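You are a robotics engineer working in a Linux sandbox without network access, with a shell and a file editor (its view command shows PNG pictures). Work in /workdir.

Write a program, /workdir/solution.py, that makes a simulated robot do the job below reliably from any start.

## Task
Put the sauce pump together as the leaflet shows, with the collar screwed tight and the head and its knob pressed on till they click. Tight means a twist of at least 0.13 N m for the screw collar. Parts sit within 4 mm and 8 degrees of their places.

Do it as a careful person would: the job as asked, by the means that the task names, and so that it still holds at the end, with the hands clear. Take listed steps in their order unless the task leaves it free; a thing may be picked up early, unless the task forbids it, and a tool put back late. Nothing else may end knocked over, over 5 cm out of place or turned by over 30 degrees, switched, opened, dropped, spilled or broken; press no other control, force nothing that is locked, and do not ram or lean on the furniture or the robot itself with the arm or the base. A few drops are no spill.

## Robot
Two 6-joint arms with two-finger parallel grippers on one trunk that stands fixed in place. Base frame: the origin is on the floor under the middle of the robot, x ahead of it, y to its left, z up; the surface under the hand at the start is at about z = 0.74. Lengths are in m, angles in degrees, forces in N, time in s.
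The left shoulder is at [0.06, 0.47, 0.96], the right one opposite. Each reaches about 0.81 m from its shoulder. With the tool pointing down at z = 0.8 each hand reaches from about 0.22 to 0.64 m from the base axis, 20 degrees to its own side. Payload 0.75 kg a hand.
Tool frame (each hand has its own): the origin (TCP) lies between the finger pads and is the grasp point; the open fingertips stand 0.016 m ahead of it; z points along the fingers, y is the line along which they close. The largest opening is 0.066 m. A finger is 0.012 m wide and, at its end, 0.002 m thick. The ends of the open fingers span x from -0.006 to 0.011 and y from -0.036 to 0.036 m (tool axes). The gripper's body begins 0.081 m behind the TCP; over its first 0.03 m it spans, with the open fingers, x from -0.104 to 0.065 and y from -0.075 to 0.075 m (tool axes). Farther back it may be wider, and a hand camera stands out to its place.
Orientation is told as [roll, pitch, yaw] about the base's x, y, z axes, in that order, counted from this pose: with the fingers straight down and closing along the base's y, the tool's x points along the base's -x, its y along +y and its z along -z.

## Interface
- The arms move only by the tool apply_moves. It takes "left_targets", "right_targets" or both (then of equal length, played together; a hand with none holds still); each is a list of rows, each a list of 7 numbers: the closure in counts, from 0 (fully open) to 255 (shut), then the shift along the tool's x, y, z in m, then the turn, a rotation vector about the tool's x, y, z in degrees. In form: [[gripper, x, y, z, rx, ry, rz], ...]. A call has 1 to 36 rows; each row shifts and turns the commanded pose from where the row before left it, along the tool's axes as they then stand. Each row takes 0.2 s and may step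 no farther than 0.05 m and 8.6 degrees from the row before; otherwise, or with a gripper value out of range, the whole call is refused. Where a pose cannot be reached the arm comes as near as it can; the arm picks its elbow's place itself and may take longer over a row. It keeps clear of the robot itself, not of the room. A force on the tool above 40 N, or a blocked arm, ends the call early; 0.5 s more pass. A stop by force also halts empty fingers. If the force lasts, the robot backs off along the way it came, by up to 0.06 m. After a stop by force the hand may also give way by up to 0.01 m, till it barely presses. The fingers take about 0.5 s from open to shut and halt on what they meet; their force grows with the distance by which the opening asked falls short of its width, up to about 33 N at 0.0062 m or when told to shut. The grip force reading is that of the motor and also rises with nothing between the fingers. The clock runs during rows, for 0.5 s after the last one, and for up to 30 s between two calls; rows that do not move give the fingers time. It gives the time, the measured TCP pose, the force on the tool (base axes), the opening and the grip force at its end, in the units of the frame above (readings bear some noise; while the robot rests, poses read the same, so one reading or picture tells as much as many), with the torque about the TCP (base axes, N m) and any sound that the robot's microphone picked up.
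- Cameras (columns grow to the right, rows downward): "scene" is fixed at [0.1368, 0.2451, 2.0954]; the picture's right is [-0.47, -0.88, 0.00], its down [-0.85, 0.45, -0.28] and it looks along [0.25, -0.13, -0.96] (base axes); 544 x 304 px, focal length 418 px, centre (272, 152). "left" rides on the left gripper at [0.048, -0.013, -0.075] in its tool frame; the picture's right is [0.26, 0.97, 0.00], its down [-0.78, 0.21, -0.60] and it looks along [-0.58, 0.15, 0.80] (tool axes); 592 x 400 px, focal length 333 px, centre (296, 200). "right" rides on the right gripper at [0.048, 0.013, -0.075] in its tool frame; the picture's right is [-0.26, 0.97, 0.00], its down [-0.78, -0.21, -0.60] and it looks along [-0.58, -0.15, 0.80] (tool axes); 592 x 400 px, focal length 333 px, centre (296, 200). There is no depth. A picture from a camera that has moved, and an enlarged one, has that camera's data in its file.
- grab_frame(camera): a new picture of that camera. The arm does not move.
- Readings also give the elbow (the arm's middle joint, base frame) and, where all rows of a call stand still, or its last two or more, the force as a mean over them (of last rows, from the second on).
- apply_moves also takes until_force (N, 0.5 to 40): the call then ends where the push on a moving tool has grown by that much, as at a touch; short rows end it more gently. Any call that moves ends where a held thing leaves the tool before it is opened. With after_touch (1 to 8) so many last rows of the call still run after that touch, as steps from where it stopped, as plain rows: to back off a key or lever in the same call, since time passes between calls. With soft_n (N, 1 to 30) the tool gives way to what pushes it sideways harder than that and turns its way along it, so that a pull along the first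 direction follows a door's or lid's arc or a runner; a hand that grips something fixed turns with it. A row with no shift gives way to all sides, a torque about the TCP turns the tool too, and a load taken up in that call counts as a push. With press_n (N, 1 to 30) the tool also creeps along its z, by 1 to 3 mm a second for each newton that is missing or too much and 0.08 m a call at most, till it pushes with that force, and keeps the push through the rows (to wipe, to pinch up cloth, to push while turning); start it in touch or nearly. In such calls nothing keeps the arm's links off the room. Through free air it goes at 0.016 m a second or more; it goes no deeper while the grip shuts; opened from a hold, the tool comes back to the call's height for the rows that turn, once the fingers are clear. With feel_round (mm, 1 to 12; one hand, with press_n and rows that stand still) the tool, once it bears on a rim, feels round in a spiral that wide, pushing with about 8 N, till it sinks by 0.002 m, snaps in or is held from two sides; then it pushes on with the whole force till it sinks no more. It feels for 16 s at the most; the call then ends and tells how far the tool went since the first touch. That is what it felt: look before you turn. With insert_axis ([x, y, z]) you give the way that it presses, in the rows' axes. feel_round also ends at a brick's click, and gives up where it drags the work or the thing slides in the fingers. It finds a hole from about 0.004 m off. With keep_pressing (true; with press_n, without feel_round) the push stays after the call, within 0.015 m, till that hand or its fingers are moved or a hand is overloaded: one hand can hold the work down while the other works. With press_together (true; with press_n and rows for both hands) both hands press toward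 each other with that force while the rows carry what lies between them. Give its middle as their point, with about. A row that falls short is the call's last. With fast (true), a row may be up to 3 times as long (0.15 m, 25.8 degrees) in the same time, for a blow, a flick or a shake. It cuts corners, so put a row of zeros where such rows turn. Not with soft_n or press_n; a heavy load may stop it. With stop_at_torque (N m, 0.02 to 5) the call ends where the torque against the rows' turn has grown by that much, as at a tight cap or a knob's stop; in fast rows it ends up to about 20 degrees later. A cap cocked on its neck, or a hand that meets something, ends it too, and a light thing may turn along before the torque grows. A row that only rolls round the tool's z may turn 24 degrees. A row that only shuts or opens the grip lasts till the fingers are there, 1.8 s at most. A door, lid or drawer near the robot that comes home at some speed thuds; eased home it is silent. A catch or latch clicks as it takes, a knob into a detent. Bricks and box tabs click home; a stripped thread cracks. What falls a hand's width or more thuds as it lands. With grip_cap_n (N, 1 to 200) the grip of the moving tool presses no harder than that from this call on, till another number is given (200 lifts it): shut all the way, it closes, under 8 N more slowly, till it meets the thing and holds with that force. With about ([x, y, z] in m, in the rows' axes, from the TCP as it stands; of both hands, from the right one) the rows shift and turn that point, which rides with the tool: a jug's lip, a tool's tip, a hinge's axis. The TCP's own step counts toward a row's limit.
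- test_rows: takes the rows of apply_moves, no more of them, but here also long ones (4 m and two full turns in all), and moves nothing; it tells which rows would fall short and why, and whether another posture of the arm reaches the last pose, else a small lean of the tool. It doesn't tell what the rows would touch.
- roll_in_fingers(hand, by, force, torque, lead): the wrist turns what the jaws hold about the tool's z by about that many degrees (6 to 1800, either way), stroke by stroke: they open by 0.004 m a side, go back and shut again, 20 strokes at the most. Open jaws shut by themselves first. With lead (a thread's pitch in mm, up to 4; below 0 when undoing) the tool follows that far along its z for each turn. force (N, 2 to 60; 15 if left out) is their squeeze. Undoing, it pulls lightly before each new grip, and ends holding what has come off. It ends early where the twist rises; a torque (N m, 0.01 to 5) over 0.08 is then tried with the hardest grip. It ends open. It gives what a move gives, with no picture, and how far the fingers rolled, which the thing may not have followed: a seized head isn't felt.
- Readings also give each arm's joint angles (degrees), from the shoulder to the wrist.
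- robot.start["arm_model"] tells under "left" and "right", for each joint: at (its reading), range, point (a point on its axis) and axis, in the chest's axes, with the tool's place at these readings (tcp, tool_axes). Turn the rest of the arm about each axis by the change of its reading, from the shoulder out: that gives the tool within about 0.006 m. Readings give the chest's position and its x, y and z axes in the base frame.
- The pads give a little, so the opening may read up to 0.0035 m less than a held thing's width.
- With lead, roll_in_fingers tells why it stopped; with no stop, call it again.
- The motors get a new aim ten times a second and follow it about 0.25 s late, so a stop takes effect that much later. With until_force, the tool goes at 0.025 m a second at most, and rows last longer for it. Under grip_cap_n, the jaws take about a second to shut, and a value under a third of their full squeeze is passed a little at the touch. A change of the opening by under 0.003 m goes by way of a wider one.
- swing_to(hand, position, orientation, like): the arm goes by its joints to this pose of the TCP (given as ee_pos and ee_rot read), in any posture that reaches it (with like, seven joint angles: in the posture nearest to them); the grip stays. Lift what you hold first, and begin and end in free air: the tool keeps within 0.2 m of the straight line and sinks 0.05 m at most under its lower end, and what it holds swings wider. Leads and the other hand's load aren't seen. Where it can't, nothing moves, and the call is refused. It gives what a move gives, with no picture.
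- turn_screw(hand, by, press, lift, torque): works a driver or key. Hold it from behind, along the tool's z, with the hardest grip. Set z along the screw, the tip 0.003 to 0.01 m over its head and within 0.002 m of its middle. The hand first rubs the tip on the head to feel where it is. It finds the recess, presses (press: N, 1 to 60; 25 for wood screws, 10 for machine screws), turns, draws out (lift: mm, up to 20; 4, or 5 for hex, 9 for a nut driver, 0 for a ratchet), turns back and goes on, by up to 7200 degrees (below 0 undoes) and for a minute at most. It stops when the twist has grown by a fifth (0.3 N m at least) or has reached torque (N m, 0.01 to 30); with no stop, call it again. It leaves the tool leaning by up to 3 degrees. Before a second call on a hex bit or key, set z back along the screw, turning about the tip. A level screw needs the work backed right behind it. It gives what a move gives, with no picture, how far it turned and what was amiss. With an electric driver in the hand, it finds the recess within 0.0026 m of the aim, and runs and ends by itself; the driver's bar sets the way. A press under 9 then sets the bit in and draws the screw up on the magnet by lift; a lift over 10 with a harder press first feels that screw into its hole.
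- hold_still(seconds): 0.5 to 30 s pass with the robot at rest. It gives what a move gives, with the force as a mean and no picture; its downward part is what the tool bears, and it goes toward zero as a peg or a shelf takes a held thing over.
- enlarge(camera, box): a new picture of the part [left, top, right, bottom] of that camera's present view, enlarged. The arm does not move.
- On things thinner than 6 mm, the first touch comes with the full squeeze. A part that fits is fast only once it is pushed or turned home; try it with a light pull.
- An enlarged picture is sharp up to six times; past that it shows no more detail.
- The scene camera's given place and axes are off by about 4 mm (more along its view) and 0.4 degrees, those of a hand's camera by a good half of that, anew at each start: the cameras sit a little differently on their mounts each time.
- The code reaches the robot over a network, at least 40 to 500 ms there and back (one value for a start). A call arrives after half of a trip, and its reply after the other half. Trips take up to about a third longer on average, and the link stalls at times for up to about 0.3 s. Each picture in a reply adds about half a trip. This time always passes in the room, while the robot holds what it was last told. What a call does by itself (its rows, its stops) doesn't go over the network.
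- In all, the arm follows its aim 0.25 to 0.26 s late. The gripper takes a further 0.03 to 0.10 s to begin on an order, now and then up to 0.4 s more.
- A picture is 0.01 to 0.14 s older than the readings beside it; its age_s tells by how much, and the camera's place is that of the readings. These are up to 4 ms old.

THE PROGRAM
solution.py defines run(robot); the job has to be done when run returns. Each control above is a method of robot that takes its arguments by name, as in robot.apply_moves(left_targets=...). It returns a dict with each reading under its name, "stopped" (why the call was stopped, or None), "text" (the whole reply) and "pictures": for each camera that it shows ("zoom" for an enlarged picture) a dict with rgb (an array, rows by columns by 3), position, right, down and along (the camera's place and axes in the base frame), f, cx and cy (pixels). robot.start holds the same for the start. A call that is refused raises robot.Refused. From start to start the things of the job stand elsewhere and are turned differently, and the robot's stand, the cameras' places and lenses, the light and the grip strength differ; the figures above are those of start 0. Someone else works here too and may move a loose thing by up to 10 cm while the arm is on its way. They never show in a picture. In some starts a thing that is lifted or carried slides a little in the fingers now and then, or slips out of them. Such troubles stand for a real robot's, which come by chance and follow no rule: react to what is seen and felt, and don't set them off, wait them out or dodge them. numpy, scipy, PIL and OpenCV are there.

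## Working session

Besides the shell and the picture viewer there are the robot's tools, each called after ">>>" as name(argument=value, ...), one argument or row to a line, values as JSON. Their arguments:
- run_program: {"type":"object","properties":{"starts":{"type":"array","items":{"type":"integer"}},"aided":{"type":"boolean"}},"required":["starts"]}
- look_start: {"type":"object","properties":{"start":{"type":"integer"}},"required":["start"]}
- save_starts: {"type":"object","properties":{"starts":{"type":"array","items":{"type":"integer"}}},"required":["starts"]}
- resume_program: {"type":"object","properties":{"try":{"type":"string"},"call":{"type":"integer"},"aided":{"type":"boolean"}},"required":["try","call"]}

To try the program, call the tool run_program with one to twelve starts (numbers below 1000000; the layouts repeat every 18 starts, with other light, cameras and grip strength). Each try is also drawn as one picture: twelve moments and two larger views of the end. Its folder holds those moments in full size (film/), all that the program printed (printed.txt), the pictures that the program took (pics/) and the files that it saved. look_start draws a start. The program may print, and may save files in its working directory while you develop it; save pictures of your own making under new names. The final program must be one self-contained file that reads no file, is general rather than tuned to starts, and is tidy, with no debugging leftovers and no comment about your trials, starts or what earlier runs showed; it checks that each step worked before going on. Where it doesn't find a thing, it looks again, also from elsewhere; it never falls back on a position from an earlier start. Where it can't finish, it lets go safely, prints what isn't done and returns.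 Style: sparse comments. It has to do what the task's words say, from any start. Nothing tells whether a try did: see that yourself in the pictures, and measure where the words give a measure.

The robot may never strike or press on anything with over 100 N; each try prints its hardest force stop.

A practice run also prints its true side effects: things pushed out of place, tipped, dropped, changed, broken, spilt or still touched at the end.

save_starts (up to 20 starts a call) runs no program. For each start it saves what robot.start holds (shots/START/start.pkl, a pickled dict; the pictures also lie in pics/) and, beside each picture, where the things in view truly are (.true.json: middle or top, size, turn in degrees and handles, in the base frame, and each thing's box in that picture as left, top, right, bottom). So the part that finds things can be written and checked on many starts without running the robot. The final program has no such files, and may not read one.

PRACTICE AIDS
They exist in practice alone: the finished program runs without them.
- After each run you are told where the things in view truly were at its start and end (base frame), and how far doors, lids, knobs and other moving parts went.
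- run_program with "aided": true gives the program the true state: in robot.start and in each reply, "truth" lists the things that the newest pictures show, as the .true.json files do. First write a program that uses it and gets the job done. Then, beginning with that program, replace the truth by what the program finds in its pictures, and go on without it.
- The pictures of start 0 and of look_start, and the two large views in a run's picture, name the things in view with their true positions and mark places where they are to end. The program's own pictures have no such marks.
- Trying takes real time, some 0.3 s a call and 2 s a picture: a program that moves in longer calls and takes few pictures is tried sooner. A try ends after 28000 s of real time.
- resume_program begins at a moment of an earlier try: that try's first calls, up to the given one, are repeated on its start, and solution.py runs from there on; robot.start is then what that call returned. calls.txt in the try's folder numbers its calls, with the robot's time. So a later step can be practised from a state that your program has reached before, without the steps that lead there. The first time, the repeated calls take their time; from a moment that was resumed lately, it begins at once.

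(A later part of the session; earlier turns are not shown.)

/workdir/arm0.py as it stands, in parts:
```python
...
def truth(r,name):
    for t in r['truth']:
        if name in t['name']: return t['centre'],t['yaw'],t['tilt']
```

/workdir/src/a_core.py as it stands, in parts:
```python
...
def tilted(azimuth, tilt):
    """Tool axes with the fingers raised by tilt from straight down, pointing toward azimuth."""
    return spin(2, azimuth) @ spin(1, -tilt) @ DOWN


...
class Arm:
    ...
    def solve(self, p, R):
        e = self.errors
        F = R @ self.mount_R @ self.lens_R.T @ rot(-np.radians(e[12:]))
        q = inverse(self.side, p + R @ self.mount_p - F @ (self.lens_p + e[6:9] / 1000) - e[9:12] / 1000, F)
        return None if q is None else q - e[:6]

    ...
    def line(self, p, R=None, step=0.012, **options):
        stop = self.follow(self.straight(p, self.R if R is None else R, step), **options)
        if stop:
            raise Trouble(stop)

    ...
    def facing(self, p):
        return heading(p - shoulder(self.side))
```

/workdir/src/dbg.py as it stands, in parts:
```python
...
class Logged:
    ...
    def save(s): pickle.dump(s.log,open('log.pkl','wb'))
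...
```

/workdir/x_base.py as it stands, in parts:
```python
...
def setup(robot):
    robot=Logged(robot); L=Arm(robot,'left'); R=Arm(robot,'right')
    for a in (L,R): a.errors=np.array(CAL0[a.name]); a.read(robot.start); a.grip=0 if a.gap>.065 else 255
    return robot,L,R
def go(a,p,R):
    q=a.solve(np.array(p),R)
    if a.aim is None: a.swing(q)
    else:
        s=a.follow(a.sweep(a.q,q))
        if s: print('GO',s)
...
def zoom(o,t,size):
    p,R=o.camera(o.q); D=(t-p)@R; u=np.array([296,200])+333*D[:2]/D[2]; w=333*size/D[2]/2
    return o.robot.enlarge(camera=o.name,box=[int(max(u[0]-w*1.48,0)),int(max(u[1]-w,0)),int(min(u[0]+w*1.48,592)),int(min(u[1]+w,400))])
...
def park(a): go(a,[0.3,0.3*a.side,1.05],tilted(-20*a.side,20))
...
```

```bash
cd /workdir && cat src/dbg.py x_base.py x1.py && cat last.py util.py
```

```text
import pickle, time as _time
class Logged:
    def __init__(s,robot): s._r=robot; s.start=robot.start; s.Refused=robot.Refused; s.log=[]; s.truth={}; s.note(robot.start)
    def note(s,r):
        for t in r.get('truth',[]): s.truth[t['name'].split()[-1]]=t
    def __getattr__(s,n):
        def f(**k):
            try: r=getattr(s._r,n)(**k)
            except s.Refused as e: print('   REFUSED',n,e); raise
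            s.log.append((n,k,{a:({c:{x:y for x,y in p.items() if x!='rgb'} for c,p in b.items()} if a=='pictures' else b) for a,b in r.items() if a!='text'}))
            s.note(r)
            ex={a:b for a,b in r.items() if any(w in a for w in ('sound','reach','stopped ','short'))}
            if ex: print('   [%d]'%len(s.log),ex)
            return r
        return f
    def save(s): pickle.dump(s.log,open('log.pkl','wb'))
    def T(s,n): t=s.truth[n]; return '%s %s yaw %s tilt %s'%(n,t['centre'],t['yaw'],t['tilt'])
np.set_printoptions(precision=4,suppress=True,linewidth=160,floatmode='fixed',sign=' ')
def mm(v): return '('+' '.join('%.1f'%x for x in np.ravel(v)*1000)+')'
CAL0={'left':[0.09,-0.16,0.44,-0.47,-1.38,-1.7,5.4,.3,-5.5,-4.44,.47,1.46,-.19,0,0],'right':[1.65,-.07,.48,-5.48,.51,-.33,-2.1,1.6,-.7,4.01,3.9,1.52,0,.54,0]}
C=np.array([.505,.01,.75])
def setup(robot):
    robot=Logged(robot); L=Arm(robot,'left'); R=Arm(robot,'right')
    for a in (L,R): a.errors=np.array(CAL0[a.name]); a.read(robot.start); a.grip=0 if a.gap>.065 else 255
    return robot,L,R
def go(a,p,R):
    q=a.solve(np.array(p),R)
    if a.aim is None: a.swing(q)
    else:
        s=a.follow(a.sweep(a.q,q))
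        if s: print('GO',s)
def watch(o,t,dist=.24,tilt=42):
    R=tilted(o.facing(t)-o.side*9,tilt); go(o,t-R@o.mount_R[:,2]*dist-R@o.mount_p,R)
def zoom(o,t,size):
    p,R=o.camera(o.q); D=(t-p)@R; u=np.array([296,200])+333*D[:2]/D[2]; w=333*size/D[2]/2
    return o.robot.enlarge(camera=o.name,box=[int(max(u[0]-w*1.48,0)),int(max(u[1]-w,0)),int(min(u[0]+w*1.48,592)),int(min(u[1]+w,400))])
def pick(a,name,g,width,ahead=0.,daz=0,tilt=45,top=1.0,az=None):
    R=tilted(a.facing(g)+daz if az is None else az,tilt); p=g-R[:,2]*ahead
    a.grip=closure(width+.02)
    go(a,p+[0,0,.13]-R[:,2]*.02,R)
    a.line(p+[0,0,.03],R); a.robot.grab_frame(camera=a.name); a.stroke(p+[0,0,.000],R,tol=.0008)
    print(name,'at',mm(a.p-p),a.q); a.fingers(0,5); print('  gap',a.gap,mm(a.p-p))
    off=a.R.T@(g-a.p)
    a.line(np.array([a.p[0],a.p[1],top]),R,step=.02); a.robot.grab_frame(camera=a.name); print('  lifted',a.robot.T(name),a.p+a.R@off,a.gap)
    return off
def park(a): go(a,[0.3,0.3*a.side,1.05],tilted(-20*a.side,20))
def over(a,o,name,off,below,ztop,az=None,C=C):
    R=tilted(a.facing(C) if az is None else az,45); p=np.array([C[0],C[1],ztop+below])-R@off
    go(a,p+[0,0,.04],R); watch(o,np.array([C[0],C[1],ztop+.01]))
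    a.stroke(p+[0,0,.003],R); a.robot.grab_frame(camera=a.name)
    zoom(o,np.array([C[0],C[1],ztop+.01]),.08); print('  over',a.robot.T(name),mm(a.p-p))
    return p,R
def insert(a,o,name,off,below,ztop,depth,az=None,C=C):
    p,R=over(a,o,name,off,below,ztop,az,C)
    if depth>0:
        q=a.q.copy(); q[1]+=.7; a.play([a.aim_for(q,np.array([0,1,0,0,0,0]))]*2); print('  enter',mm(a.p-p))
        a.line(p-[0,0,depth],R,step=.005); print('  down',mm(a.p-p),a.reply[a.name+'_wrist_force'])
        zoom(o,np.array([C[0],C[1],ztop]),.1); print('  in',a.robot.T(name))
    return p,R
def release(a,o,name,ztop):
    a.fingers(a.gap+.016,4)
    a.line(a.p-a.R[:,2]*.05+[0,0,.03]); zoom(o,np.array([C[0],C[1],ztop]),.1); print('  end',a.robot.T(name),'calls',len(a.robot.log))
def run(robot):
    robot,L,R=setup(robot)
    try:
        park(L); park(R)
        off=pick(R,'barrel',np.array([.628,-.06,.858]),.032,.008,top=1.02)
        insert(R,L,'barrel',off,.108,.858,.09); release(R,L,'barrel',.87); park(R)
        off=pick(L,'ball',np.array([.549,.345,.758]),.016,.0095,tilt=5)
        insert(L,R,'ball',off,.012,.878,0); release(L,R,'ball',.87)
        off=pick(L,'spring',np.array([.343,.125,.79]),.022,.004,daz=-35)
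        insert(L,R,'spring',off,.05,.878,.034); release(L,R,'spring',.87)
        off=pick(L,'plunger',np.array([.535,.25,.835]),.016,.004,daz=-35)
        insert(L,R,'plunger',off,.085,.878,.05); release(L,R,'plunger',.9)
    finally: robot.save()
import sys,glob
from util import *
d=sorted(glob.glob('runs/*'))[-1] if len(sys.argv)<4 else glob.glob('runs/'+sys.argv[3]+'*')[0]
fs=sorted(glob.glob(d+'/pics/*.png'))[3:]
mont(fs,int(sys.argv[1]),'pics/m1.png',float(sys.argv[2]))
from PIL import Image, ImageDraw
import numpy as np
def mont(fs,n,out,scale=1.0,labels=None):
    ims=[Image.open(f) if isinstance(f,str) else (Image.fromarray(f) if isinstance(f,np.ndarray) else f) for f in fs]
    if scale!=1: ims=[i.resize((int(i.width*scale),int(i.height*scale)),Image.LANCZOS) for i in ims]
    w=max(i.width for i in ims);h=max(i.height for i in ims)
    M=Image.new('RGB',(w*n,h*((len(ims)+n-1)//n)))
    d=ImageDraw.Draw(M)
    for k,i in enumerate(ims):
        M.paste(i,((k%n)*w,(k//n)*h))
        l = labels[k] if labels else (fs[k].split('/')[-1] if isinstance(fs[k],str) else None)
        if l: d.text(((k%n)*w+3,(k//n)*h+3),str(l),fill=(255,255,0))
    M.save(out)
```

```bash
cd /workdir && cat vis.py an2.py && ls runs runs/010_start0 && tail -5 runs/010_start0/calls.txt
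```

```text
import numpy as np, cv2
from scipy.spatial.transform import Rotation as Rot
from scipy.optimize import least_squares
from scipy.ndimage import map_coordinates
def unit(v): return v/np.linalg.norm(v,axis=-1,keepdims=True)
def rotv(v): return Rot.from_rotvec(v).as_matrix()
class View:
    def __init__(s,pic,rgb=None):
        s.rgb=pic['rgb'] if rgb is None else rgb
        s.p=np.array(pic['position'],float)
        s.R=Rot.from_matrix(np.array([pic['right'],pic['down'],pic['along']]).T).as_matrix()
        s.f=pic['f']; s.c=np.array([pic['cx'],pic['cy']])-.5
        s.img=cv2.GaussianBlur(s.rgb.astype(np.float32),(0,0),.8)
    def project(s,X,p=None,R=None):
        D=(np.asarray(X)-(s.p if p is None else p))@(s.R if R is None else R)
        return s.c+s.f*D[...,:2]/np.maximum(D[...,2:],1e-3)
    def rays(s,u,R=None):
        u=np.asarray(u,float)
        return unit(np.concatenate([(u-s.c)/s.f,np.ones(u.shape[:-1]+(1,))],-1))@(s.R if R is None else R).T
    def on_plane(s,u,z):
        d=s.rays(u); return s.p+d*((z-s.p[2])/d[...,2:])
def frame(axis):
    a=unit(np.asarray(axis,float)); e=unit(np.cross([0,1.,0] if abs(a[1])<.9 else [1.,0,0],a))
    return np.array([e,np.cross(a,e),a]).T
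def inside(prof,P,m):
    r=np.hypot(P[...,0],P[...,1]); z=P[...,2]; out=np.zeros(r.shape,bool)
    for (r0,z0),(r1,z1) in zip(prof,np.roll(prof,-1,0)):
        if z0!=z1: out^=((z0>z)!=(z1>z))&(r<r0+(z-z0)*(r1-r0)/(z1-z0))
    return out
def lathe(prof,rings,walls,eye,step):
    """points, tangents, tags in the part's frame"""
    P=[];T=[];N=[];K=[]
    for i in rings:
        r,z=prof[i]; t=np.linspace(0,2*np.pi,int(np.clip(2*np.pi*r/step,12,90)),endpoint=False)
        a=unit(prof[i]-prof[i-1]);b=unit(prof[(i+1)%len(prof)]-prof[i]); n=unit(np.array([a[1]+b[1],-a[0]-b[0]]))
        P.append(np.c_[r*np.cos(t),r*np.sin(t),z+0*t]);T.append(np.c_[-np.sin(t),np.cos(t),0*t]);N.append(np.c_[n[0]*np.cos(t),n[0]*np.sin(t),n[1]+0*t])
        K.append(np.c_[i+0*t,0*t])
    for i in walls:
        (r0,z0),(r1,z1)=prof[i],prof[i+1]; k=(r1-r0)/(z1-z0)
        c=(r0+k*(eye[2]-z0))/np.hypot(eye[0],eye[1])
        if abs(c)>=1: continue
        w=np.linspace(0,1,int(np.clip(abs(z1-z0)/step,2,40))+2)[1:-1]
        for sg in (-1,1):
            t=np.arctan2(eye[1],eye[0])+sg*np.arccos(c); e=np.array([np.cos(t),np.sin(t),0])
            P.append(np.outer(r0+w*(r1-r0),e)+np.outer(z0+w*(z1-z0),[0,0,1])); T.append(np.tile(unit(k*e+[0,0,1]),(len(w),1))); N.append(np.tile(e,(len(w),1)))
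            K.append(np.c_[i+0*w,w])
    P,T,N,K=map(np.concatenate,(P,T,N,K))
    d=unit(eye-P); size=np.hypot(np.ptp(prof[:,1]),2*prof[:,0].max())
    hid=inside(prof,(P+N*4e-4)[:,None]+d[:,None]*(size*np.linspace(.08,1,36)**2)[:,None],0).any(1)
    return P[~hid],T[~hid],K[~hid]
def search(img,u,t,reach):
    n=np.c_[-t[:,1],t[:,0]]; o=np.arange(-reach-1,reach+1.01,.5)
    pts=u[:,None,None]+n[:,None,None]*o[None,:,None,None]+t[:,None,None]*np.array([-1.5,0,1.5])[None,None,:,None]
    q=pts.reshape(len(u),-1,2).astype(np.float32)
    v=cv2.remap(img,q[...,0],q[...,1],cv2.INTER_LINEAR,borderMode=cv2.BORDER_REPLICATE).reshape(len(u),len(o),3,-1).mean(2)
    g=np.linalg.norm(v[:,2:]-v[:,:-2],axis=-1); o=o[1:-1]
    peak=(g[:,1:-1]>=g[:,:-2])&(g[:,1:-1]>g[:,2:])
    sc=np.where(peak,np.sqrt(g[:,1:-1])*np.exp(-.5*(o[1:-1]/(.7*reach))**2),0)
    j=sc.argmax(1)+1; i=np.arange(len(u)); a,b,c=g[i,j-1],g[i,j],g[i,j+1]
    off=o[j]+.25*(a-c)/np.minimum(a-2*b+c,-1e-6)
    return n,np.where(sc.max(1)>0,off,0),np.where(sc.max(1)>0,b,0)
def board_rim(v):
    I=cv2.GaussianBlur(v.rgb.astype(np.float32),(0,0),1.0); r,g,b=I[...,0],I[...,1],I[...,2]
    ch=(g-r)/(g+r+10)
    green=(ch>.03)&(g>b-3)&(g>25); wood=(ch<-.045)&((r-b)/(r+b+10)>.14)&(r>50)&(ch>-.25)
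    k=np.ones((5,5),np.uint8)
    green=cv2.morphologyEx(green.astype(np.uint8),cv2.MORPH_OPEN,k); wood=cv2.morphologyEx(wood.astype(np.uint8),cv2.MORPH_OPEN,k)
    k=np.ones((11,11),np.uint8)
    near=(cv2.dilate(green,k)&cv2.dilate(wood,k))>0
    d=g-r; U=[]
    for ax in (0,1):
        e=np.roll(d,-1,ax); m=near&((d>0)!=(e>0)); m[-1]=m[:,-1]=False
        y,x=np.nonzero(m); w=d[m]/(d[m]-e[m]); U.append(np.c_[x+w*ax,y+w*(1-ax)])
    return np.concatenate(U)
def rim_error(p,D,c,yaw=0,half=(.16,.38),z=(.74,.75)):
    """angles between rays and the outline of the board"""
    co,si=np.cos(yaw),np.sin(yaw); A=np.array([[co,-si,0],[si,co,0],[0,0,1]])
    p=(p-[c[0],c[1],0])@A; D=D@A; E=[]
    for ax in (0,1):
        for sg in (-1,1):
            a=np.zeros(3); a[ax]=sg*half[ax]; a[2]=z[0] if sg*p[ax]>half[ax] else z[1]
            t=np.zeros(3); t[1-ax]=1
            n=unit(np.cross(a-p,t)); n*=np.sign(n[ax]*sg)*np.sign(p[2]-a[2])
            E.append(D@n)
    return np.max(E,0)
from kin import *
from util import *
from vis import *
import pickle
V=pickle.load(open('views0.pkl','rb'))
CROCK=np.array([(0,0),(.06,0),(.06,.07),(.056,.081),(.024,.092),(.024,.108),(.0165,.108),(.0165,.09),(0,.09)])
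C=np.array([.505,.01,.75])
def fitview(v,prof,reaches,U):
    for reach in reaches:
        P,T,K=lathe(prof,[1,3,5,6],[1],v.p-C,.004); X=P+C
        u=v.project(X); t=unit(v.project(X+T*1e-4)-u)
        n,off,g=search(v.img,u,t,reach); tgt=u+n*off[:,None]
        ok=(g>2)&(u>3).all(1)&(u<[588,396]).all(1)
        def res(x):
            p=v.p+x[:3];R=rotv(x[3:])@v.R
            return np.r_[v.f*rim_error(p,v.rays(U,R),(.535,.01)),(((v.project(X,p,R)-tgt)*n).sum(1))[ok]]
        x=least_squares(res,np.zeros(6),loss='cauchy',f_scale=reach/6,x_scale=.01).x
        v.p=v.p+x[:3]; v.R=rotv(x[3:])@v.R
    return X,K,tgt,n,ok
VS=[]
for d in V:
    v=View(d['pic'],cv2.imread(d['f'])[:,:,::-1].copy()); v.p0=v.p.copy(); v.R0=v.R.copy(); VS.append(v)
    U=v.U=board_rim(v)[::3]
    x=np.zeros(6)
    for fs in (20,8,3,1):
        x=least_squares(lambda x:np.r_[v.f*rim_error(v.p+x[:3],v.rays(U,rotv(x[3:])@v.R),(.535,.01)),x[:3]/.01*fs*.5,x[3:]/.06*fs*.5],x,loss='cauchy',f_scale=fs,x_scale=.01).x
    v.p=v.p+x[:3]; v.R=rotv(x[3:])@v.R
    fitview(v,CROCK,(12,8,5,3),U)
for it in range(4):
    M=[fitview(v,CROCK,(3,2),v.U) for v in VS]
    def mk(y):
        p=CROCK.copy(); p[1,0]=y[0];p[3]=y[1:3];p[5,0]=y[3];p[6,0]=y[4];p[5,1]=p[6,1]=y[5];p[2,0]=y[6];p[1,1]=y[7]; return p
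    def res(y):
        p=mk(y); o=[]
        for v,(X,K,tgt,n,ok) in zip(VS,M):
            i=K[:,0].astype(int); rzv=p[i]*(1-K[:,1:])+p[i+1]*K[:,1:]
            Y=np.c_[unit((X-C)[:,:2])*rzv[:,:1],rzv[:,1]]+C
            o.append(((v.project(Y)-tgt)*n).sum(1)[ok])
        return np.concatenate(o)
    r=least_squares(res,[CROCK[1,0],*CROCK[3],CROCK[5,0],CROCK[6,0],CROCK[5,1],CROCK[2,0],CROCK[1,1]],loss='cauchy',f_scale=.4,x_scale=.001)
    CROCK=mk(r.x); print(np.round(r.x,4),np.median(abs(r.fun)))
ims=[]
for d,v,m in zip(V,VS,M):
    d['p'],d['R'],d['p0'],d['R0']=v.p,v.R,v.p0,v.R0
    e=v.f*rim_error(v.p,v.rays(v.U),(.535,.01))
    d['q']=(np.median(abs(e)),np.median(abs(((v.project(m[0])-m[2])*m[3]).sum(1))))
    print(d['h'],np.round(joints(d['read'],d['h'])),np.round((v.p-v.p0)*1000,1),np.round(Rot.from_matrix(v.R@v.R0.T).as_rotvec(degrees=True),2),len(e),np.round(d['q'],2))
pickle.dump(V,open('views0.pkl','wb'))
runs:
002_start0
003_start0
004_start0
005_start0
006_start0
007_start0
008_start0
009_start0
010_start0

runs/010_start0:
calls.txt
film
film.png
log.pkl
pics
printed.txt
solution.py
90 150.2 s apply_moves
91 150.4 s enlarge
92 152.1 s apply_moves
93 154.2 s apply_moves
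94 154.3 s enlarge
```

View /workdir/runs/010_start0/film.png

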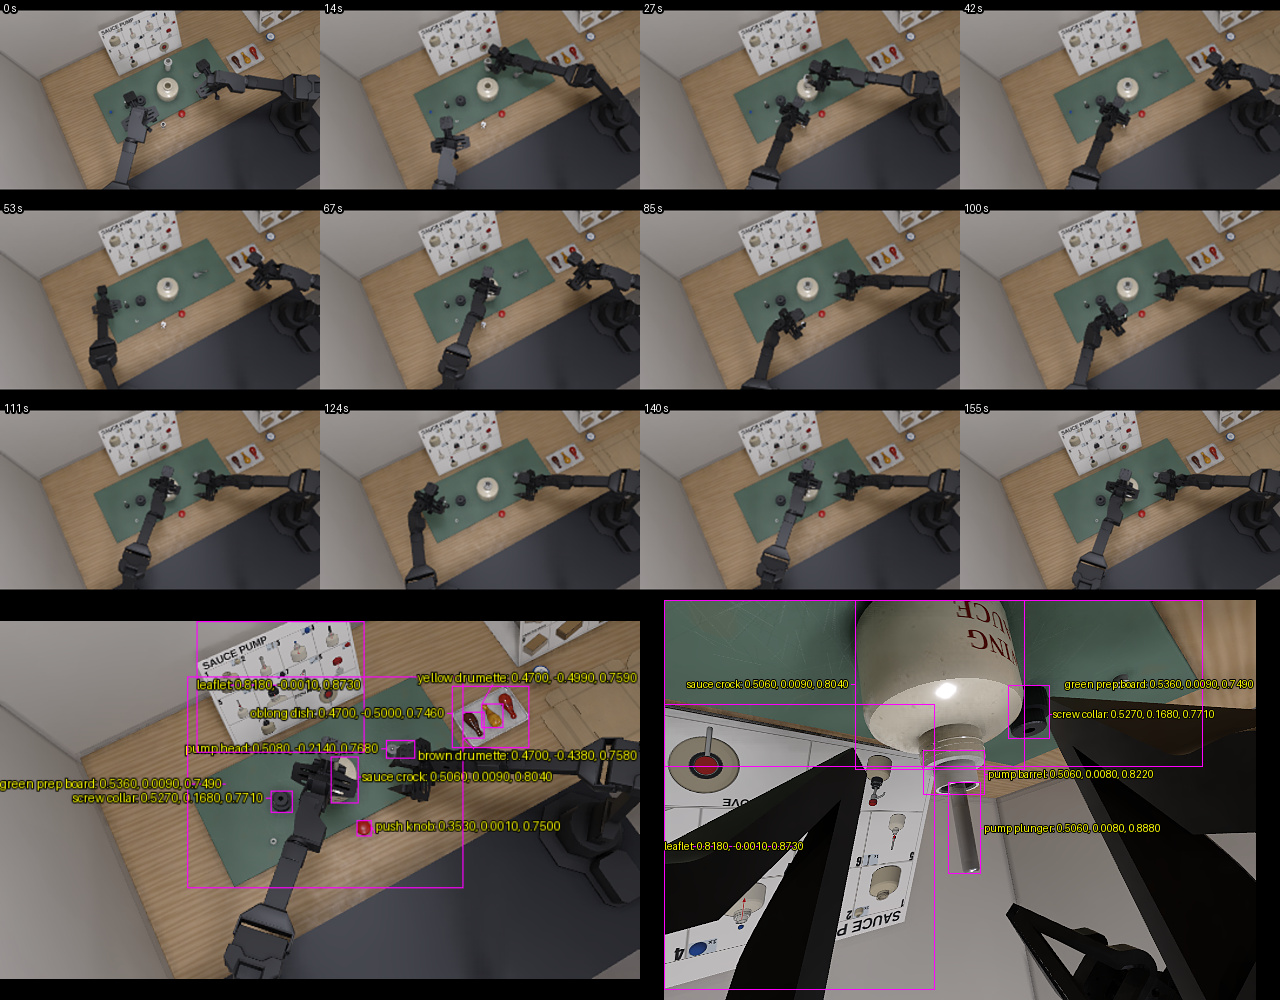

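```bash
cd /workdir && cat layouts.txt | head -150; cat runs/010_start0/printed.txt; ls pics
```

```text
0 [0.3507, 0.2276, 1.0445] [0.3345, -0.1154, 1.0278] [0.0002, -0.0001, 0.9599] [0.137 0.245 2.095] 417.6 333.2
     pump barrel [0.628, -0.06, 0.806] [0.045, 0.045, 0.112] 132.0 0 [0.75, 0.862]
     valve ball [0.549, 0.345, 0.758] [0.016, 0.016, 0.016] -34.0 0 [0.75, 0.766]
     pump spring [0.343, 0.125, 0.77] [0.023, 0.022, 0.06] -33.0 0 [0.74, 0.8]
     pump plunger [0.535, 0.25, 0.8] [0.024, 0.024, 0.1] -90.0 0 [0.75, 0.85]
     screw collar [0.525, 0.169, 0.771] [0.058, 0.058, 0.042] -20.0 0 [0.75, 0.791]
     pump head [0.507, -0.213, 0.768] [0.03, 0.096, 0.036] -5.0 0 [0.75, 0.786]
     push knob [0.353, 0.001, 0.75] [0.04, 0.04, 0.02] 101.0 0 [0.74, 0.761]
     sauce crock [0.505, 0.01, 0.804] [0.12, 0.12, 0.108] -90.0 0 [0.75, 0.858]
     green prep board [0.535, 0.01, 0.749] [0.76, 0.32, 0.018] -90.0 0 [0.74, 0.758]
     brown drumette [0.47, -0.438, 0.758] [0.082, 0.036, 0.028] -176.0 0 [0.744, 0.772]
1 [0.3324, 0.2547, 1.0343] [0.2814, -0.0697, 1.0563] [0.0001, -0.0001, 0.9598] [0.249 0.386 1.771] 417.6 333.2
     pump barrel [0.64, 0.273, 0.806] [0.045, 0.045, 0.112] 2.0 0 [0.75, 0.862]
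     valve ball [0.406, 0.333, 0.758] [0.016, 0.016, 0.016] 142.0 0 [0.75, 0.766]
     pump spring [0.478, 0.248, 0.78] [0.023, 0.022, 0.06] 99.0 0 [0.75, 0.81]
     pump plunger [0.535, 0.35, 0.8] [0.024, 0.024, 0.1] -90.0 0 [0.75, 0.85]
     screw collar [0.398, -0.173, 0.771] [0.058, 0.058, 0.042] -141.0 0 [0.75, 0.791]
     pump head [0.541, -0.19, 0.768] [0.03, 0.096, 0.036] -19.0 0 [0.75, 0.786]
     push knob [0.586, -0.058, 0.76] [0.04, 0.04, 0.02] -31.0 0 [0.75, 0.77]
     sauce crock [0.505, 0.11, 0.804] [0.12, 0.12, 0.108] -90.0 0 [0.75, 0.858]
     green prep board [0.535, 0.11, 0.749] [0.76, 0.32, 0.018] -90.0 0 [0.74, 0.758]
2 [0.315, 0.162, 1.0604] [0.349, -0.0612, 1.0174] [-0.0, -0.0, 0.9601] [ 0.07  -0.034  1.752] 351.8 333.2
     pump barrel [0.305, 0.197, 0.759] [0.045, 0.045, 0.112] -87.0 86 [0.723, 0.795]
     valve ball [0.609, 0.26, 0.758] [0.016, 0.016, 0.016] 96.0 0 [0.75, 0.766]
     pump spring [0.56, 0.13, 0.78] [0.023, 0.022, 0.06] -56.0 0 [0.75, 0.81]
     pump plunger [0.535, 0.25, 0.8] [0.024, 0.024, 0.1] -90.0 0 [0.75, 0.85]
     screw collar [0.336, 0.071, 0.761] [0.058, 0.058, 0.042] -162.0 0 [0.74, 0.781]
     pump head [0.497, -0.333, 0.768] [0.03, 0.096, 0.036] -53.0 0 [0.75, 0.786]
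     push knob [0.391, -0.075, 0.76] [0.04, 0.04, 0.02] -163.0 0 [0.75, 0.77]
     sauce crock [0.505, 0.01, 0.804] [0.12, 0.12, 0.108] -90.0 0 [0.75, 0.858]
     green prep board [0.535, 0.01, 0.749] [0.76, 0.32, 0.018] -90.0 0 [0.74, 0.758]
3 [0.331, 0.1267, 1.0495] [0.3363, -0.1116, 1.0468] [0.0, 0.0002, 0.9599] [ 0.364 -0.213  1.754] 285.4 333.2
     pump barrel [0.62, 0.329, 0.806] [0.045, 0.045, 0.112] -96.0 0 [0.75, 0.862]
     valve ball [0.521, 0.215, 0.758] [0.016, 0.016, 0.016] -108.0 0 [0.75, 0.766]
     pump spring [0.387, 0.225, 0.77] [0.023, 0.022, 0.06] 2.0 0 [0.74, 0.8]
     pump plunger [0.585, 0.25, 0.8] [0.024, 0.024, 0.1] -90.0 0 [0.75, 0.85]
     screw collar [0.439, -0.182, 0.771] [0.058, 0.058, 0.042] -86.0 0 [0.75, 0.791]
     pump head [0.693, -0.06, 0.768] [0.03, 0.096, 0.036] 148.0 0 [0.75, 0.786]
     push knob [0.51, -0.242, 0.76] [0.04, 0.04, 0.02] -90.0 0 [0.75, 0.77]
     sauce crock [0.555, 0.01, 0.804] [0.12, 0.12, 0.108] -90.0 0 [0.75, 0.858]
     green prep board [0.585, 0.01, 0.749] [0.76, 0.32, 0.018] -90.0 0 [0.74, 0.758]
4 [0.3027, 0.1849, 1.1076] [0.3453, -0.0772, 0.9942] [0.0001, -0.0001, 0.9601] [-0.036  0.147  2.06 ] 417.6 333.2
     pump barrel [0.515, 0.283, 0.806] [0.045, 0.045, 0.112] 50.0 0 [0.75, 0.862]
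     valve ball [0.42, 0.13, 0.758] [0.016, 0.016, 0.016] 9.0 0 [0.75, 0.766]
     pump spring [0.335, 0.234, 0.77] [0.023, 0.022, 0.06] -115.0 0 [0.74, 0.8]
     pump plunger [0.535, 0.35, 0.8] [0.024, 0.024, 0.1] -90.0 0 [0.75, 0.85]
     screw collar [0.415, -0.011, 0.771] [0.058, 0.058, 0.042] 47.0 0 [0.75, 0.791]
     pump head [0.341, -0.103, 0.758] [0.03, 0.096, 0.036] -7.0 0 [0.74, 0.776]
     push knob [0.409, -0.149, 0.76] [0.04, 0.04, 0.02] 142.0 0 [0.75, 0.77]
     sauce crock [0.505, 0.11, 0.804] [0.12, 0.12, 0.108] -90.0 0 [0.75, 0.858]
     green prep board [0.535, 0.11, 0.749] [0.76, 0.32, 0.018] -90.0 0 [0.74, 0.758]
     brown drumette [0.47, -0.338, 0.758] [0.082, 0.036, 0.028] -176.0 0 [0.744, 0.772]
     yellow drumette [0.47, -0.399, 0.759] [0.082, 0.037, 0.029] -2.0 0 [0.744, 0.773]
     oblong dish [0.47, -0.4, 0.746] [0.125, 0.2, 0.012] -180.0 0 [0.74, 0.752]
5 [0.2619, 0.1266, 1.075] [0.3728, -0.1893, 1.0183] [-0.0001, 0.0, 0.96] [0.274 0.245 1.766] 331.7 333.2
     pump barrel [0.411, 0.307, 0.806] [0.045, 0.045, 0.112] 78.0 0 [0.75, 0.862]
     valve ball [0.376, 0.215, 0.758] [0.016, 0.016, 0.016] 99.0 0 [0.75, 0.766]
     pump spring [0.466, -0.105, 0.78] [0.023, 0.022, 0.06] 87.0 0 [0.75, 0.81]
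     pump plunger [0.535, 0.25, 0.8] [0.024, 0.024, 0.1] -90.0 0 [0.75, 0.85]
     screw collar [0.378, 0.007, 0.771] [0.058, 0.058, 0.042] 119.0 0 [0.75, 0.791]
     pump head [0.411, -0.307, 0.768] [0.03, 0.096, 0.036] 15.0 0 [0.75, 0.786]
     push knob [0.505, -0.319, 0.76] [0.04, 0.04, 0.02] -109.0 0 [0.75, 0.77]
     sauce crock [0.505, 0.01, 0.804] [0.12, 0.12, 0.108] -90.0 0 [0.75, 0.858]
     brown drumette [0.47, -0.438, 0.758] [0.082, 0.036, 0.028] -176.0 0 [0.744, 0.772]
     green prep board [0.535, 0.01, 0.749] [0.76, 0.32, 0.018] -90.0 0 [0.74, 0.758]
     yellow drumette [0.47, -0.499, 0.759] [0.082, 0.037, 0.029] -2.0 0 [0.744, 0.773]
     oblong dish [0.47, -0.5, 0.746] [0.125, 0.2, 0.012] 180.0 0 [0.74, 0.752]
6 [0.3144, 0.1637, 1.0927] [0.3357, -0.1103, 0.9949] [0.0001, 0.0001, 0.96] [0.112 0.14  2.112] 417.6 333.2
     pump barrel [0.469, 0.342, 0.806] [0.045, 0.045, 0.112] -139.0 0 [0.75, 0.862]
     valve ball [0.48, 0.156, 0.758] [0.016, 0.016, 0.016] 95.0 0 [0.75, 0.766]
     pump spring [0.361, 0.052, 0.77] [0.023, 0.022, 0.06] -143.0 0 [0.74, 0.8]
     pump plunger [0.535, 0.25, 0.8] [0.024, 0.024, 0.1] -90.0 0 [0.75, 0.85]
     screw collar [0.479, -0.313, 0.771] [0.058, 0.058, 0.042] 22.0 0 [0.75, 0.791]
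     pump head [0.343, -0.059, 0.761] [0.03, 0.096, 0.036] -116.0 13 [0.733, 0.79]
     push knob [0.556, -0.113, 0.76] [0.04, 0.04, 0.02] 78.0 0 [0.75, 0.77]
     sauce crock [0.505, 0.01, 0.804] [0.12, 0.12, 0.108] -90.0 0 [0.75, 0.858]
     green prep board [0.535, 0.01, 0.749] [0.76, 0.32, 0.018] -90.0 0 [0.74, 0.758]
     brown drumette [0.47, -0.438, 0.758] [0.082, 0.036, 0.028] -176.0 0 [0.744, 0.772]
7 [0.3088, 0.1735, 1.0562] [0.2866, -0.0415, 1.0419] [-0.0001, -0.0001, 0.96] [0.305 0.323 1.759] 371.3 333.2
     pump barrel [0.61, 0.288, 0.806] [0.045, 0.045, 0.112] -136.0 0 [0.75, 0.862]
     valve ball [0.385, 0.113, 0.758] [0.016, 0.016, 0.016] 63.0 0 [0.75, 0.766]
     pump spring [0.643, 0.087, 0.78] [0.023, 0.022, 0.06] -74.0 0 [0.75, 0.81]
     pump plunger [0.535, 0.35, 0.8] [0.024, 0.024, 0.1] -90.0 0 [0.75, 0.85]
     screw collar [0.43, -0.194, 0.771] [0.058, 0.058, 0.042] -177.0 0 [0.75, 0.791]
     pump head [0.382, -0.002, 0.768] [0.03, 0.096, 0.036] -89.0 0 [0.75, 0.786]
     push knob [0.368, 0.231, 0.758] [0.04, 0.04, 0.02] -135.0 28 [0.735, 0.78]
     sauce crock [0.505, 0.11, 0.804] [0.12, 0.12, 0.108] -90.0 0 [0.75, 0.858]
     green prep board [0.535, 0.11, 0.749] [0.76, 0.32, 0.018] -90.0 0 [0.74, 0.758]
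8 [0.3362, 0.1113, 0.9955] [0.2666, -0.1137, 1.0674] [-0.0001, -0.0001, 0.96] [0.239 0.12  1.765] 350.2 333.2
     pump barrel [0.396, -0.131, 0.806] [0.045, 0.045, 0.112] 160.0 0 [0.75, 0.862]
     valve ball [0.534, 0.286, 0.758] [0.016, 0.016, 0.016] 123.0 0 [0.75, 0.766]
     pump spring [0.383, -0.055, 0.78] [0.023, 0.022, 0.06] -33.0 0 [0.75, 0.81]
     pump plunger [0.535, 0.25, 0.8] [0.024, 0.024, 0.1] -90.0 0 [0.75, 0.85]
     screw collar [0.344, 0.021, 0.761] [0.058, 0.058, 0.042] -169.0 0 [0.74, 0.781]
     pump head [0.499, -0.317, 0.768] [0.03, 0.096, 0.036] 93.0 0 [0.75, 0.786]
     push knob [0.606, -0.042, 0.76] [0.04, 0.04, 0.02] 75.0 0 [0.75, 0.77]
     sauce crock [0.505, 0.01, 0.804] [0.12, 0.12, 0.108] -90.0 0 [0.75, 0.858]
     green prep board [0.535, 0.01, 0.749] [0.76, 0.32, 0.018] -90.0 0 [0.74, 0.758]
9 [0.348, 0.2321, 1.0909] [0.3788, -0.6466, 1.0616] [0.0001, 0.0, 0.9599] [ 0.092 -0.34   1.89 ] 417.6 333.2
     pump barrel [0.299, 0.125, 0.76] [0.045, 0.045, 0.112] 97.0 86 [0.724, 0.796]
     valve ball [0.611, 0.348, 0.758] [0.016, 0.016, 0.016] -156.0 0 [0.75, 0.766]
     pump spring [0.353, 0.215, 0.77] [0.023, 0.022, 0.06] -63.0 0 [0.74, 0.8]
     pump plunger [0.535, 0.45, 0.8] [0.024, 0.024, 0.1] -90.0 0 [0.75, 0.85]
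     screw collar [0.644, 0.123, 0.771] [0.058, 0.058, 0.042] -150.0 0 [0.75, 0.791]
     pump head [0.547, 0.027, 0.768] [0.03, 0.096, 0.036] -88.0 0 [0.75, 0.786]
     push knob [0.572, -0.066, 0.76] [0.04, 0.04, 0.02] 158.0 0 [0.75, 0.77]
     sauce crock [0.505, 0.21, 0.804] [0.12, 0.12, 0.108] -90.0 0 [0.75, 0.858]
     leaflet [0.664, -0.68, 0.873] [0.42, 0.193, 0.265] -90.0 0 [0.74, 1.005]
     green prep board [0.535, 0.21, 0.749] [0.76, 0.32, 0.018] -90.0 0 [0.74, 0.758]
     red drumette [0.47, -0.362, 0.758] [0.082, 0.037, 0.028] 176.0 0 [0.744, 0.772]
10 [0.3746, 0.1856, 0.9957] [0.3393, -0.7024, 1.0266] [0.0001, -0.0, 0.96] [ 0.201 -0.3    1.883] 417.6 333.2
     pump barrel [0.368, 0.212, 0.759] [0.045, 0.045, 0.112] -106.0 86 [0.728, 0.791]
     valve ball [0.448, 0.148, 0.758] [0.016, 0.016, 0.016] 0.0 0 [0.75, 0.766]
     pump spring [0.403, 0.055, 0.77] [0.023, 0.022, 0.06] 48.0 0 [0.74, 0.8]
     pump plunger [0.585, 0.25, 0.8] [0.024, 0.024, 0.1] -90.0 0 [0.75, 0.85]
     screw collar [0.531, -0.15, 0.771] [0.058, 0.058, 0.042] 104.0 0 [0.75, 0.791]
     pump head [0.574, -0.287, 0.768] [0.03, 0.096, 0.036] 97.0 0 [0.75, 0.786]
     push knob [0.432, 0.0, 0.76] [0.04, 0.04, 0.02] -69.0 0 [0.75, 0.77]
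     sauce crock [0.555, 0.01, 0.804] [0.12, 0.12, 0.108] -90.0 0 [0.75, 0.858]
     dip tub [0.56, -0.7, 0.756] [0.052, 0.052, 0.033] -90.0 0 [0.74, 0.773]
     red drumette [0.52, -0.562, 0.758] [0.082, 0.037, 0.028] 176.0 0 [0.744, 0.772]
     green prep board [0.585, 0.01, 0.749] [0.76, 0.32, 0.018] -90.0 0 [0.74, 0.758]
     oblong dish [0.52, -0.5, 0.746] [0.125, 0.2, 0.012] 180.0 0 [0.74, 0.752]
     brown drumette [0.52, -0.438, 0.758] [0.082, 0.036, 0.028] -176.0 0 [0.744, 0.772]
11 [0.3106, 0.1714, 1.1122] [0.2794, -0.0783, 1.0477] [-0.0001, -0.0001, 0.9601] [ 0.21  -0.166  1.748] 323.8 333.2
     pump barrel [0.611, 0.293, 0.806] [0.045, 0.045, 0.112] -165.0 0 [0.75, 0.862]
     valve ball [0.557, 0.193, 0.758] [0.016, 0.016, 0.016] -50.0 0 [0.75, 0.766]
     pump spring [0.346, 0.195, 0.77] [0.023, 0.022, 0.06] -95.0 0 [0.74, 0.8]
     pump plunger [0.535, 0.25, 0.8] [0.024, 0.024, 0.1] -90.0 0 [0.75, 0.85]
     screw collar [0.567, -0.241, 0.771] [0.058, 0.058, 0.042] -22.0 0 [0.75, 0.791]
     pump head [0.414, -0.115, 0.768] [0.03, 0.096, 0.036] -161.0 0 [0.75, 0.786]
     push knob [0.402, 0.039, 0.76] [0.04, 0.04, 0.02] 18.0 0 [0.75, 0.77]
     sauce crock [0.505, 0.01, 0.804] [0.12, 0.12, 0.108] -90.0 0 [0.75, 0.858]
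     green prep board [0.535, 0.01, 0.749] [0.76, 0.32, 0.018] -90.0 0 [0.74, 0.758]
12 [0.3023, 0.1845, 1.1208] [0.3329, -0.1204, 0.9961] [-0.0, -0.0002, 0.9601] [ 0.118 -0.167  1.764] 355.8 333.2
     pump barrel [0.343, 0.118, 0.796] [0.045, 0.045, 0.112] -9.0 0 [0.74, 0.852]
     valve ball [0.347, 0.246, 0.748] [0.016, 0.016, 0.016] -23.0 0 [0.74, 0.756]
     pump spring [0.345, -0.011, 0.77] [0.023, 0.022, 0.06] -125.0 0 [0.74, 0.8]
     pump plunger [0.535, 0.35, 0.8] [0.024, 0.024, 0.1] -90.0 0 [0.75, 0.85]
     screw collar [0.564, -0.062, 0.771] [0.058, 0.058, 0.042] -96.0 0 [0.75, 0.791]
     pump head [0.442, -0.246, 0.768] [0.03, 0.096, 0.036] -16.0 0 [0.75, 0.786]
     push knob [0.611, 0.084, 0.76] [0.04, 0.04, 0.02] 149.0 0 [0.75, 0.77]
     brown drumette [0.47, -0.338, 0.758] [0.082, 0.036, 0.028] -176.0 0 [0.744, 0.772]
     sauce crock [0.505, 0.11, 0.804] [0.12, 0.12, 0.108] -90.0 0 [0.75, 0.858]
     yellow drumette [0.47, -0.399, 0.759] [0.082, 0.037, 0.029] -2.0 0 [0.744, 0.773]
     green prep board [0.535, 0.11, 0.749] [0.76, 0.32, 0.018] -90.0 0 [0.74, 0.758]
     oblong dish [0.47, -0.4, 0.746] [0.125, 0.2, 0.012] -180.0 0 [0.74, 0.752]
     red drumette [0.47, -0.462, 0.758] [0.082, 0.037, 0.028] 176.0 0 [0.744, 0.772]
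13 [0.3844, 0.2798, 1.021] [0.3523, -0.0291, 0.9939] [-0.0002, -0.0001, 0.9601] [0.205 0.071 1.766] 351.4 333.2
     pump barrel [0.392, 0.192, 0.806] [0.045, 0.045, 0.112] 83.0 0 [0.75, 0.862]
barrel at (-0.2 0.8 -1.3) [ 34.0088  49.5507  61.3544   5.7042  22.8386   0.0314]
  gap 0.0424 (-0.8 0.8 -1.8)
  lifted barrel [0.629, -0.061, 0.955] yaw 139.0 tilt 2 [ 0.6276 -0.0612  1.0060] 0.0424
  over barrel [0.506, 0.011, 0.916] yaw 150.0 tilt 2 (-0.3 0.3 2.4)
  enter (-0.3 -0.4 -7.5)
  down (-1.2 0.6 -90.1) [-5.8, -3.7, 3.7]
  in barrel [0.505, 0.011, 0.824] yaw 151.0 tilt 2
  end barrel [0.505, 0.01, 0.822] yaw 151.0 tilt 0 calls 23
ball at (1.4 1.0 4.8) [ 14.0836  43.7418  80.7298   0.5387  51.3210   0.7440]
  gap 0.0139 (3.2 1.3 5.0)
  lifted ball [0.55, 0.345, 0.983] yaw -34.0 tilt 7 [ 0.5477  0.3451  0.9815] 0.0139
  over ball [0.507, 0.01, 0.892] yaw -73.0 tilt 46 (-0.3 -0.4 2.4)
  end ball [0.506, 0.01, 0.78] yaw -125.0 tilt 82 calls 47
spring at (-0.0 0.9 -0.2) [  36.9219   29.1537  120.7001   95.5260   33.5776 -133.1576]
  gap 0.0197 (0.5 0.1 0.5)
  lifted spring [0.345, 0.127, 0.972] yaw -33.0 tilt 1 [ 0.3427  0.1268  0.9914] 0.0197
  over spring [0.505, 0.01, 0.911] yaw 6.0 tilt 1 (-0.5 0.1 3.5)
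  enter (-0.7 0.5 -3.1)
  down (1.0 -1.6 -34.3) [1.2, -1.4, 7.1]
  in spring [0.506, 0.008, 0.874] yaw 6.0 tilt 2
  end spring [0.507, 0.009, 0.808] yaw 7.0 tilt 0 calls 72
plunger at (0.8 0.3 1.2) [  13.8854   31.3001  102.0219   71.7025   33.8029 -102.2149]
  gap 0.0084 (0.6 0.4 0.2)
  lifted plunger [0.536, 0.251, 0.957] yaw -90.0 tilt 0 [ 0.5346  0.2507  0.9914] 0.0084
  over plunger [0.505, 0.01, 0.929] yaw -75.0 tilt 1 (-0.3 -0.3 1.6)
  enter (-0.6 0.3 -6.5)
  down (1.1 -1.9 -39.7) [-0.5, 0.6, 11.0]
  in plunger [0.507, 0.008, 0.888] yaw -75.0 tilt 1
  end plunger [0.506, 0.008, 0.888] yaw -75.0 tilt 0 calls 94
m1.png
m2.png
```

```bash
cd /workdir && cat > x2.py <<'E'
def run(robot):
    robot,L,R=setup(robot)
    try:
        park(L); park(R)
        for a,n,g in ((L,'collar',[.527,.168,.771]),(R,'head',[.508,-.214,.768]),(R,'knob',[.353,.001,.75])):
            g=np.array(g)
            for tilt,daz,d in ((45,-35*a.side,.2),(0,0,.18),(22,30*a.side,.2)):
                Rr=tilted(a.facing(g)+daz,tilt)
                p=g-Rr@a.mount_R[:,2]*d-Rr@a.mount_p; p[2]=max(p[2],.88 if n=='collar' else .83)
                if a.solve(p,Rr) is None: continue
                go(a,p+[0,0,.06],Rr); go(a,p,Rr); zoom(a,g,.09 if n=='head' else .07); a.line(a.p+[0,0,.06])
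            park(a)
        robot.enlarge(camera='scene',box=[160,0,320,100])
        print(robot.truth['collar'],robot.truth['head'],robot.truth['knob'])
    finally: robot.save()
E
cat src/a_core.py src/dbg.py x_base.py x2.py > solution.py
```

```text
(no output)
```

>>> resume_program(
  try="010_start0",
  call=94,
  aided=true,
)

```text
start 0: the program ran to its end; ended at 225 s after 42 calls; force stops 0; side effects: none; picture: runs/011_start0/film.png
truly, at the start (base frame, m): pump barrel middle [0.628, -0.06, 0.806], turned 132.0 degrees; valve ball middle [0.549, 0.345, 0.758], turned -34.0 degrees; pump spring middle [0.343, 0.125, 0.77], turned -33.0 degrees; pump plunger middle [0.535, 0.25, 0.8], turned -90.0 degrees; screw collar middle [0.525, 0.169, 0.771], turned -20.0 degrees; pump head middle [0.507, -0.213, 0.768], turned -5.0 degrees; push knob middle [0.353, 0.001, 0.75], turned 101.0 degrees; sauce crock middle [0.505, 0.01, 0.804], turned -90.0 degrees; green prep board middle [0.535, 0.01, 0.749], turned -90.0 degrees; brown drumette middle [0.47, -0.438, 0.758], turned -176.0 degrees
truly, at the end (base frame, m): pump barrel middle [0.506, 0.009, 0.822], turned 150.0 degrees; valve ball middle [0.506, 0.009, 0.78], turned -62.0 degrees; pump plunger middle [0.506, 0.008, 0.888], turned -76.0 degrees; screw collar middle [0.527, 0.168, 0.771], turned -20.0 degrees; pump head middle [0.508, -0.214, 0.768], turned -5.0 degrees; push knob middle [0.353, 0.001, 0.75], turned 101.0 degrees; brown drumette middle [0.47, -0.438, 0.758], turned -176.0 degrees; yellow drumette middle [0.47, -0.499, 0.759], turned -2.0 degrees; oblong dish middle [0.47, -0.5, 0.746], turned 180.0 degrees; red drumette middle [0.47, -0.562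, 0.758], turned 176.0 degrees; sauce crock middle [0.507, 0.01, 0.804], turned -90.0 degrees
{'name': 'screw collar', 'centre': [0.527, 0.168, 0.771], 'size': [0.058, 0.058, 0.042], 'yaw': -20.0, 'tilt': 0, 'foot_top_z': [0.75, 0.791]} {'name': 'pump head', 'centre': [0.508, -0.214, 0.768], 'size': [0.03, 0.096, 0.036], 'yaw': -5.0, 'tilt': 0, 'foot_top_z': [0.75, 0.786]} {'name': 'push knob', 'centre': [0.353, 0.001, 0.75], 'size': [0.04, 0.04, 0.02], 'yaw': 101.0, 'tilt': 0, 'foot_top_z': [0.74, 0.761]}
```

```bash
cd /workdir && python3 last.py 3 0.9 && ls runs/011_start0/pics | head -40
```

```text
117_zoom.json
117_zoom.png
123_zoom.json
123_zoom.png
128_zoom.json
128_zoom.png
133_zoom.json
133_zoom.png
139_zoom.json
139_zoom.png
143_zoom.json
143_zoom.png
148_zoom.json
148_zoom.png
154_zoom.json
154_zoom.png
158_zoom.json
158_zoom.png
163_zoom.json
163_zoom.png
166_zoom.json
166_zoom.png
```

View /workdir/pics/m1.png

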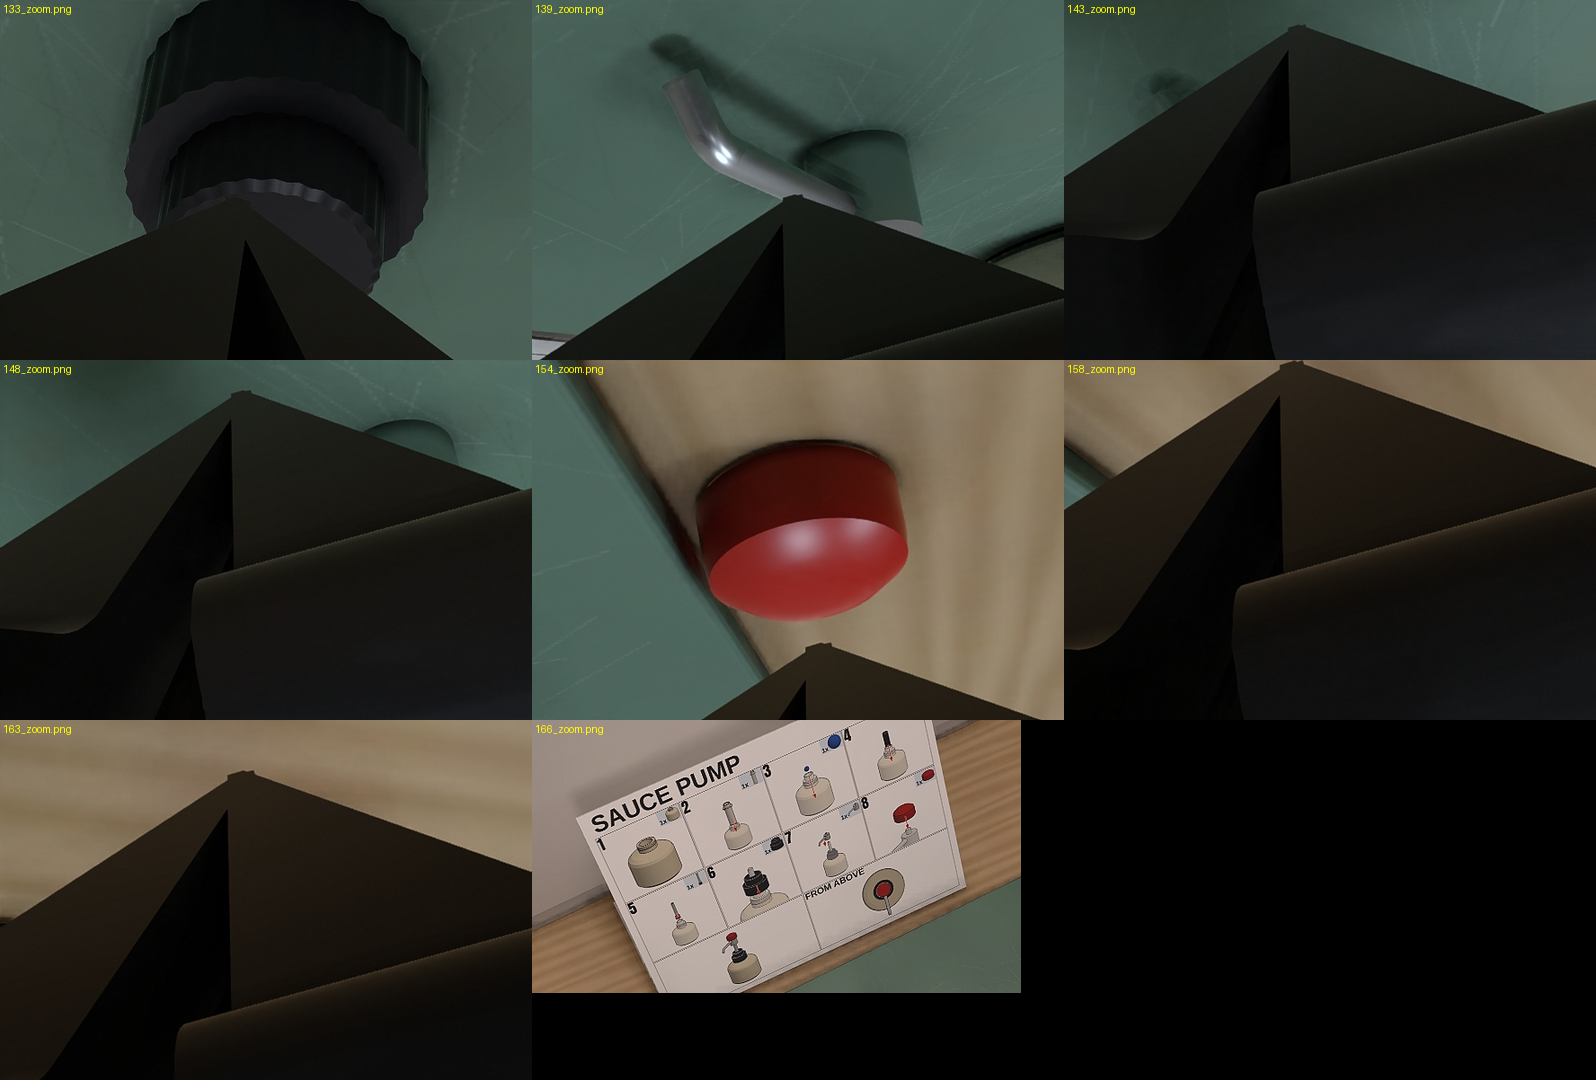

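```bash
cd /workdir && sed -i 's/a.grip=0 if a.gap>.065 else 255/a.grip=0/' x_base.py && sed -i 's/\[3:\]$//' last.py && cat > x2.py <<'E'
def run(robot):
    robot,L,R=setup(robot)
    try:
        park(L); park(R)
        for a,n,g in ((L,'collar',[.527,.168,.771]),(R,'head',[.508,-.214,.768]),(R,'knob',[.353,.001,.75])):
            g=np.array(g)
            for tilt,daz,d in ((45,-35*a.side,.2),(0,0,.18),(22,30*a.side,.2)):
                Rr=tilted(a.facing(g)+daz,tilt)
                p=g-Rr@a.mount_R[:,2]*d-Rr@a.mount_p; p[2]=max(p[2],.88 if n=='collar' and tilt<40 else .81)
                if a.solve(p,Rr) is None: continue
                go(a,p+[0,0,.08],Rr); go(a,p,Rr); zoom(a,g,.09 if n=='head' else .07); a.line(a.p+[0,0,.08])
            park(a)
    finally: robot.save()
E
cat src/a_core.py src/dbg.py x_base.py x2.py > solution.py
```

```text
(no output)
```

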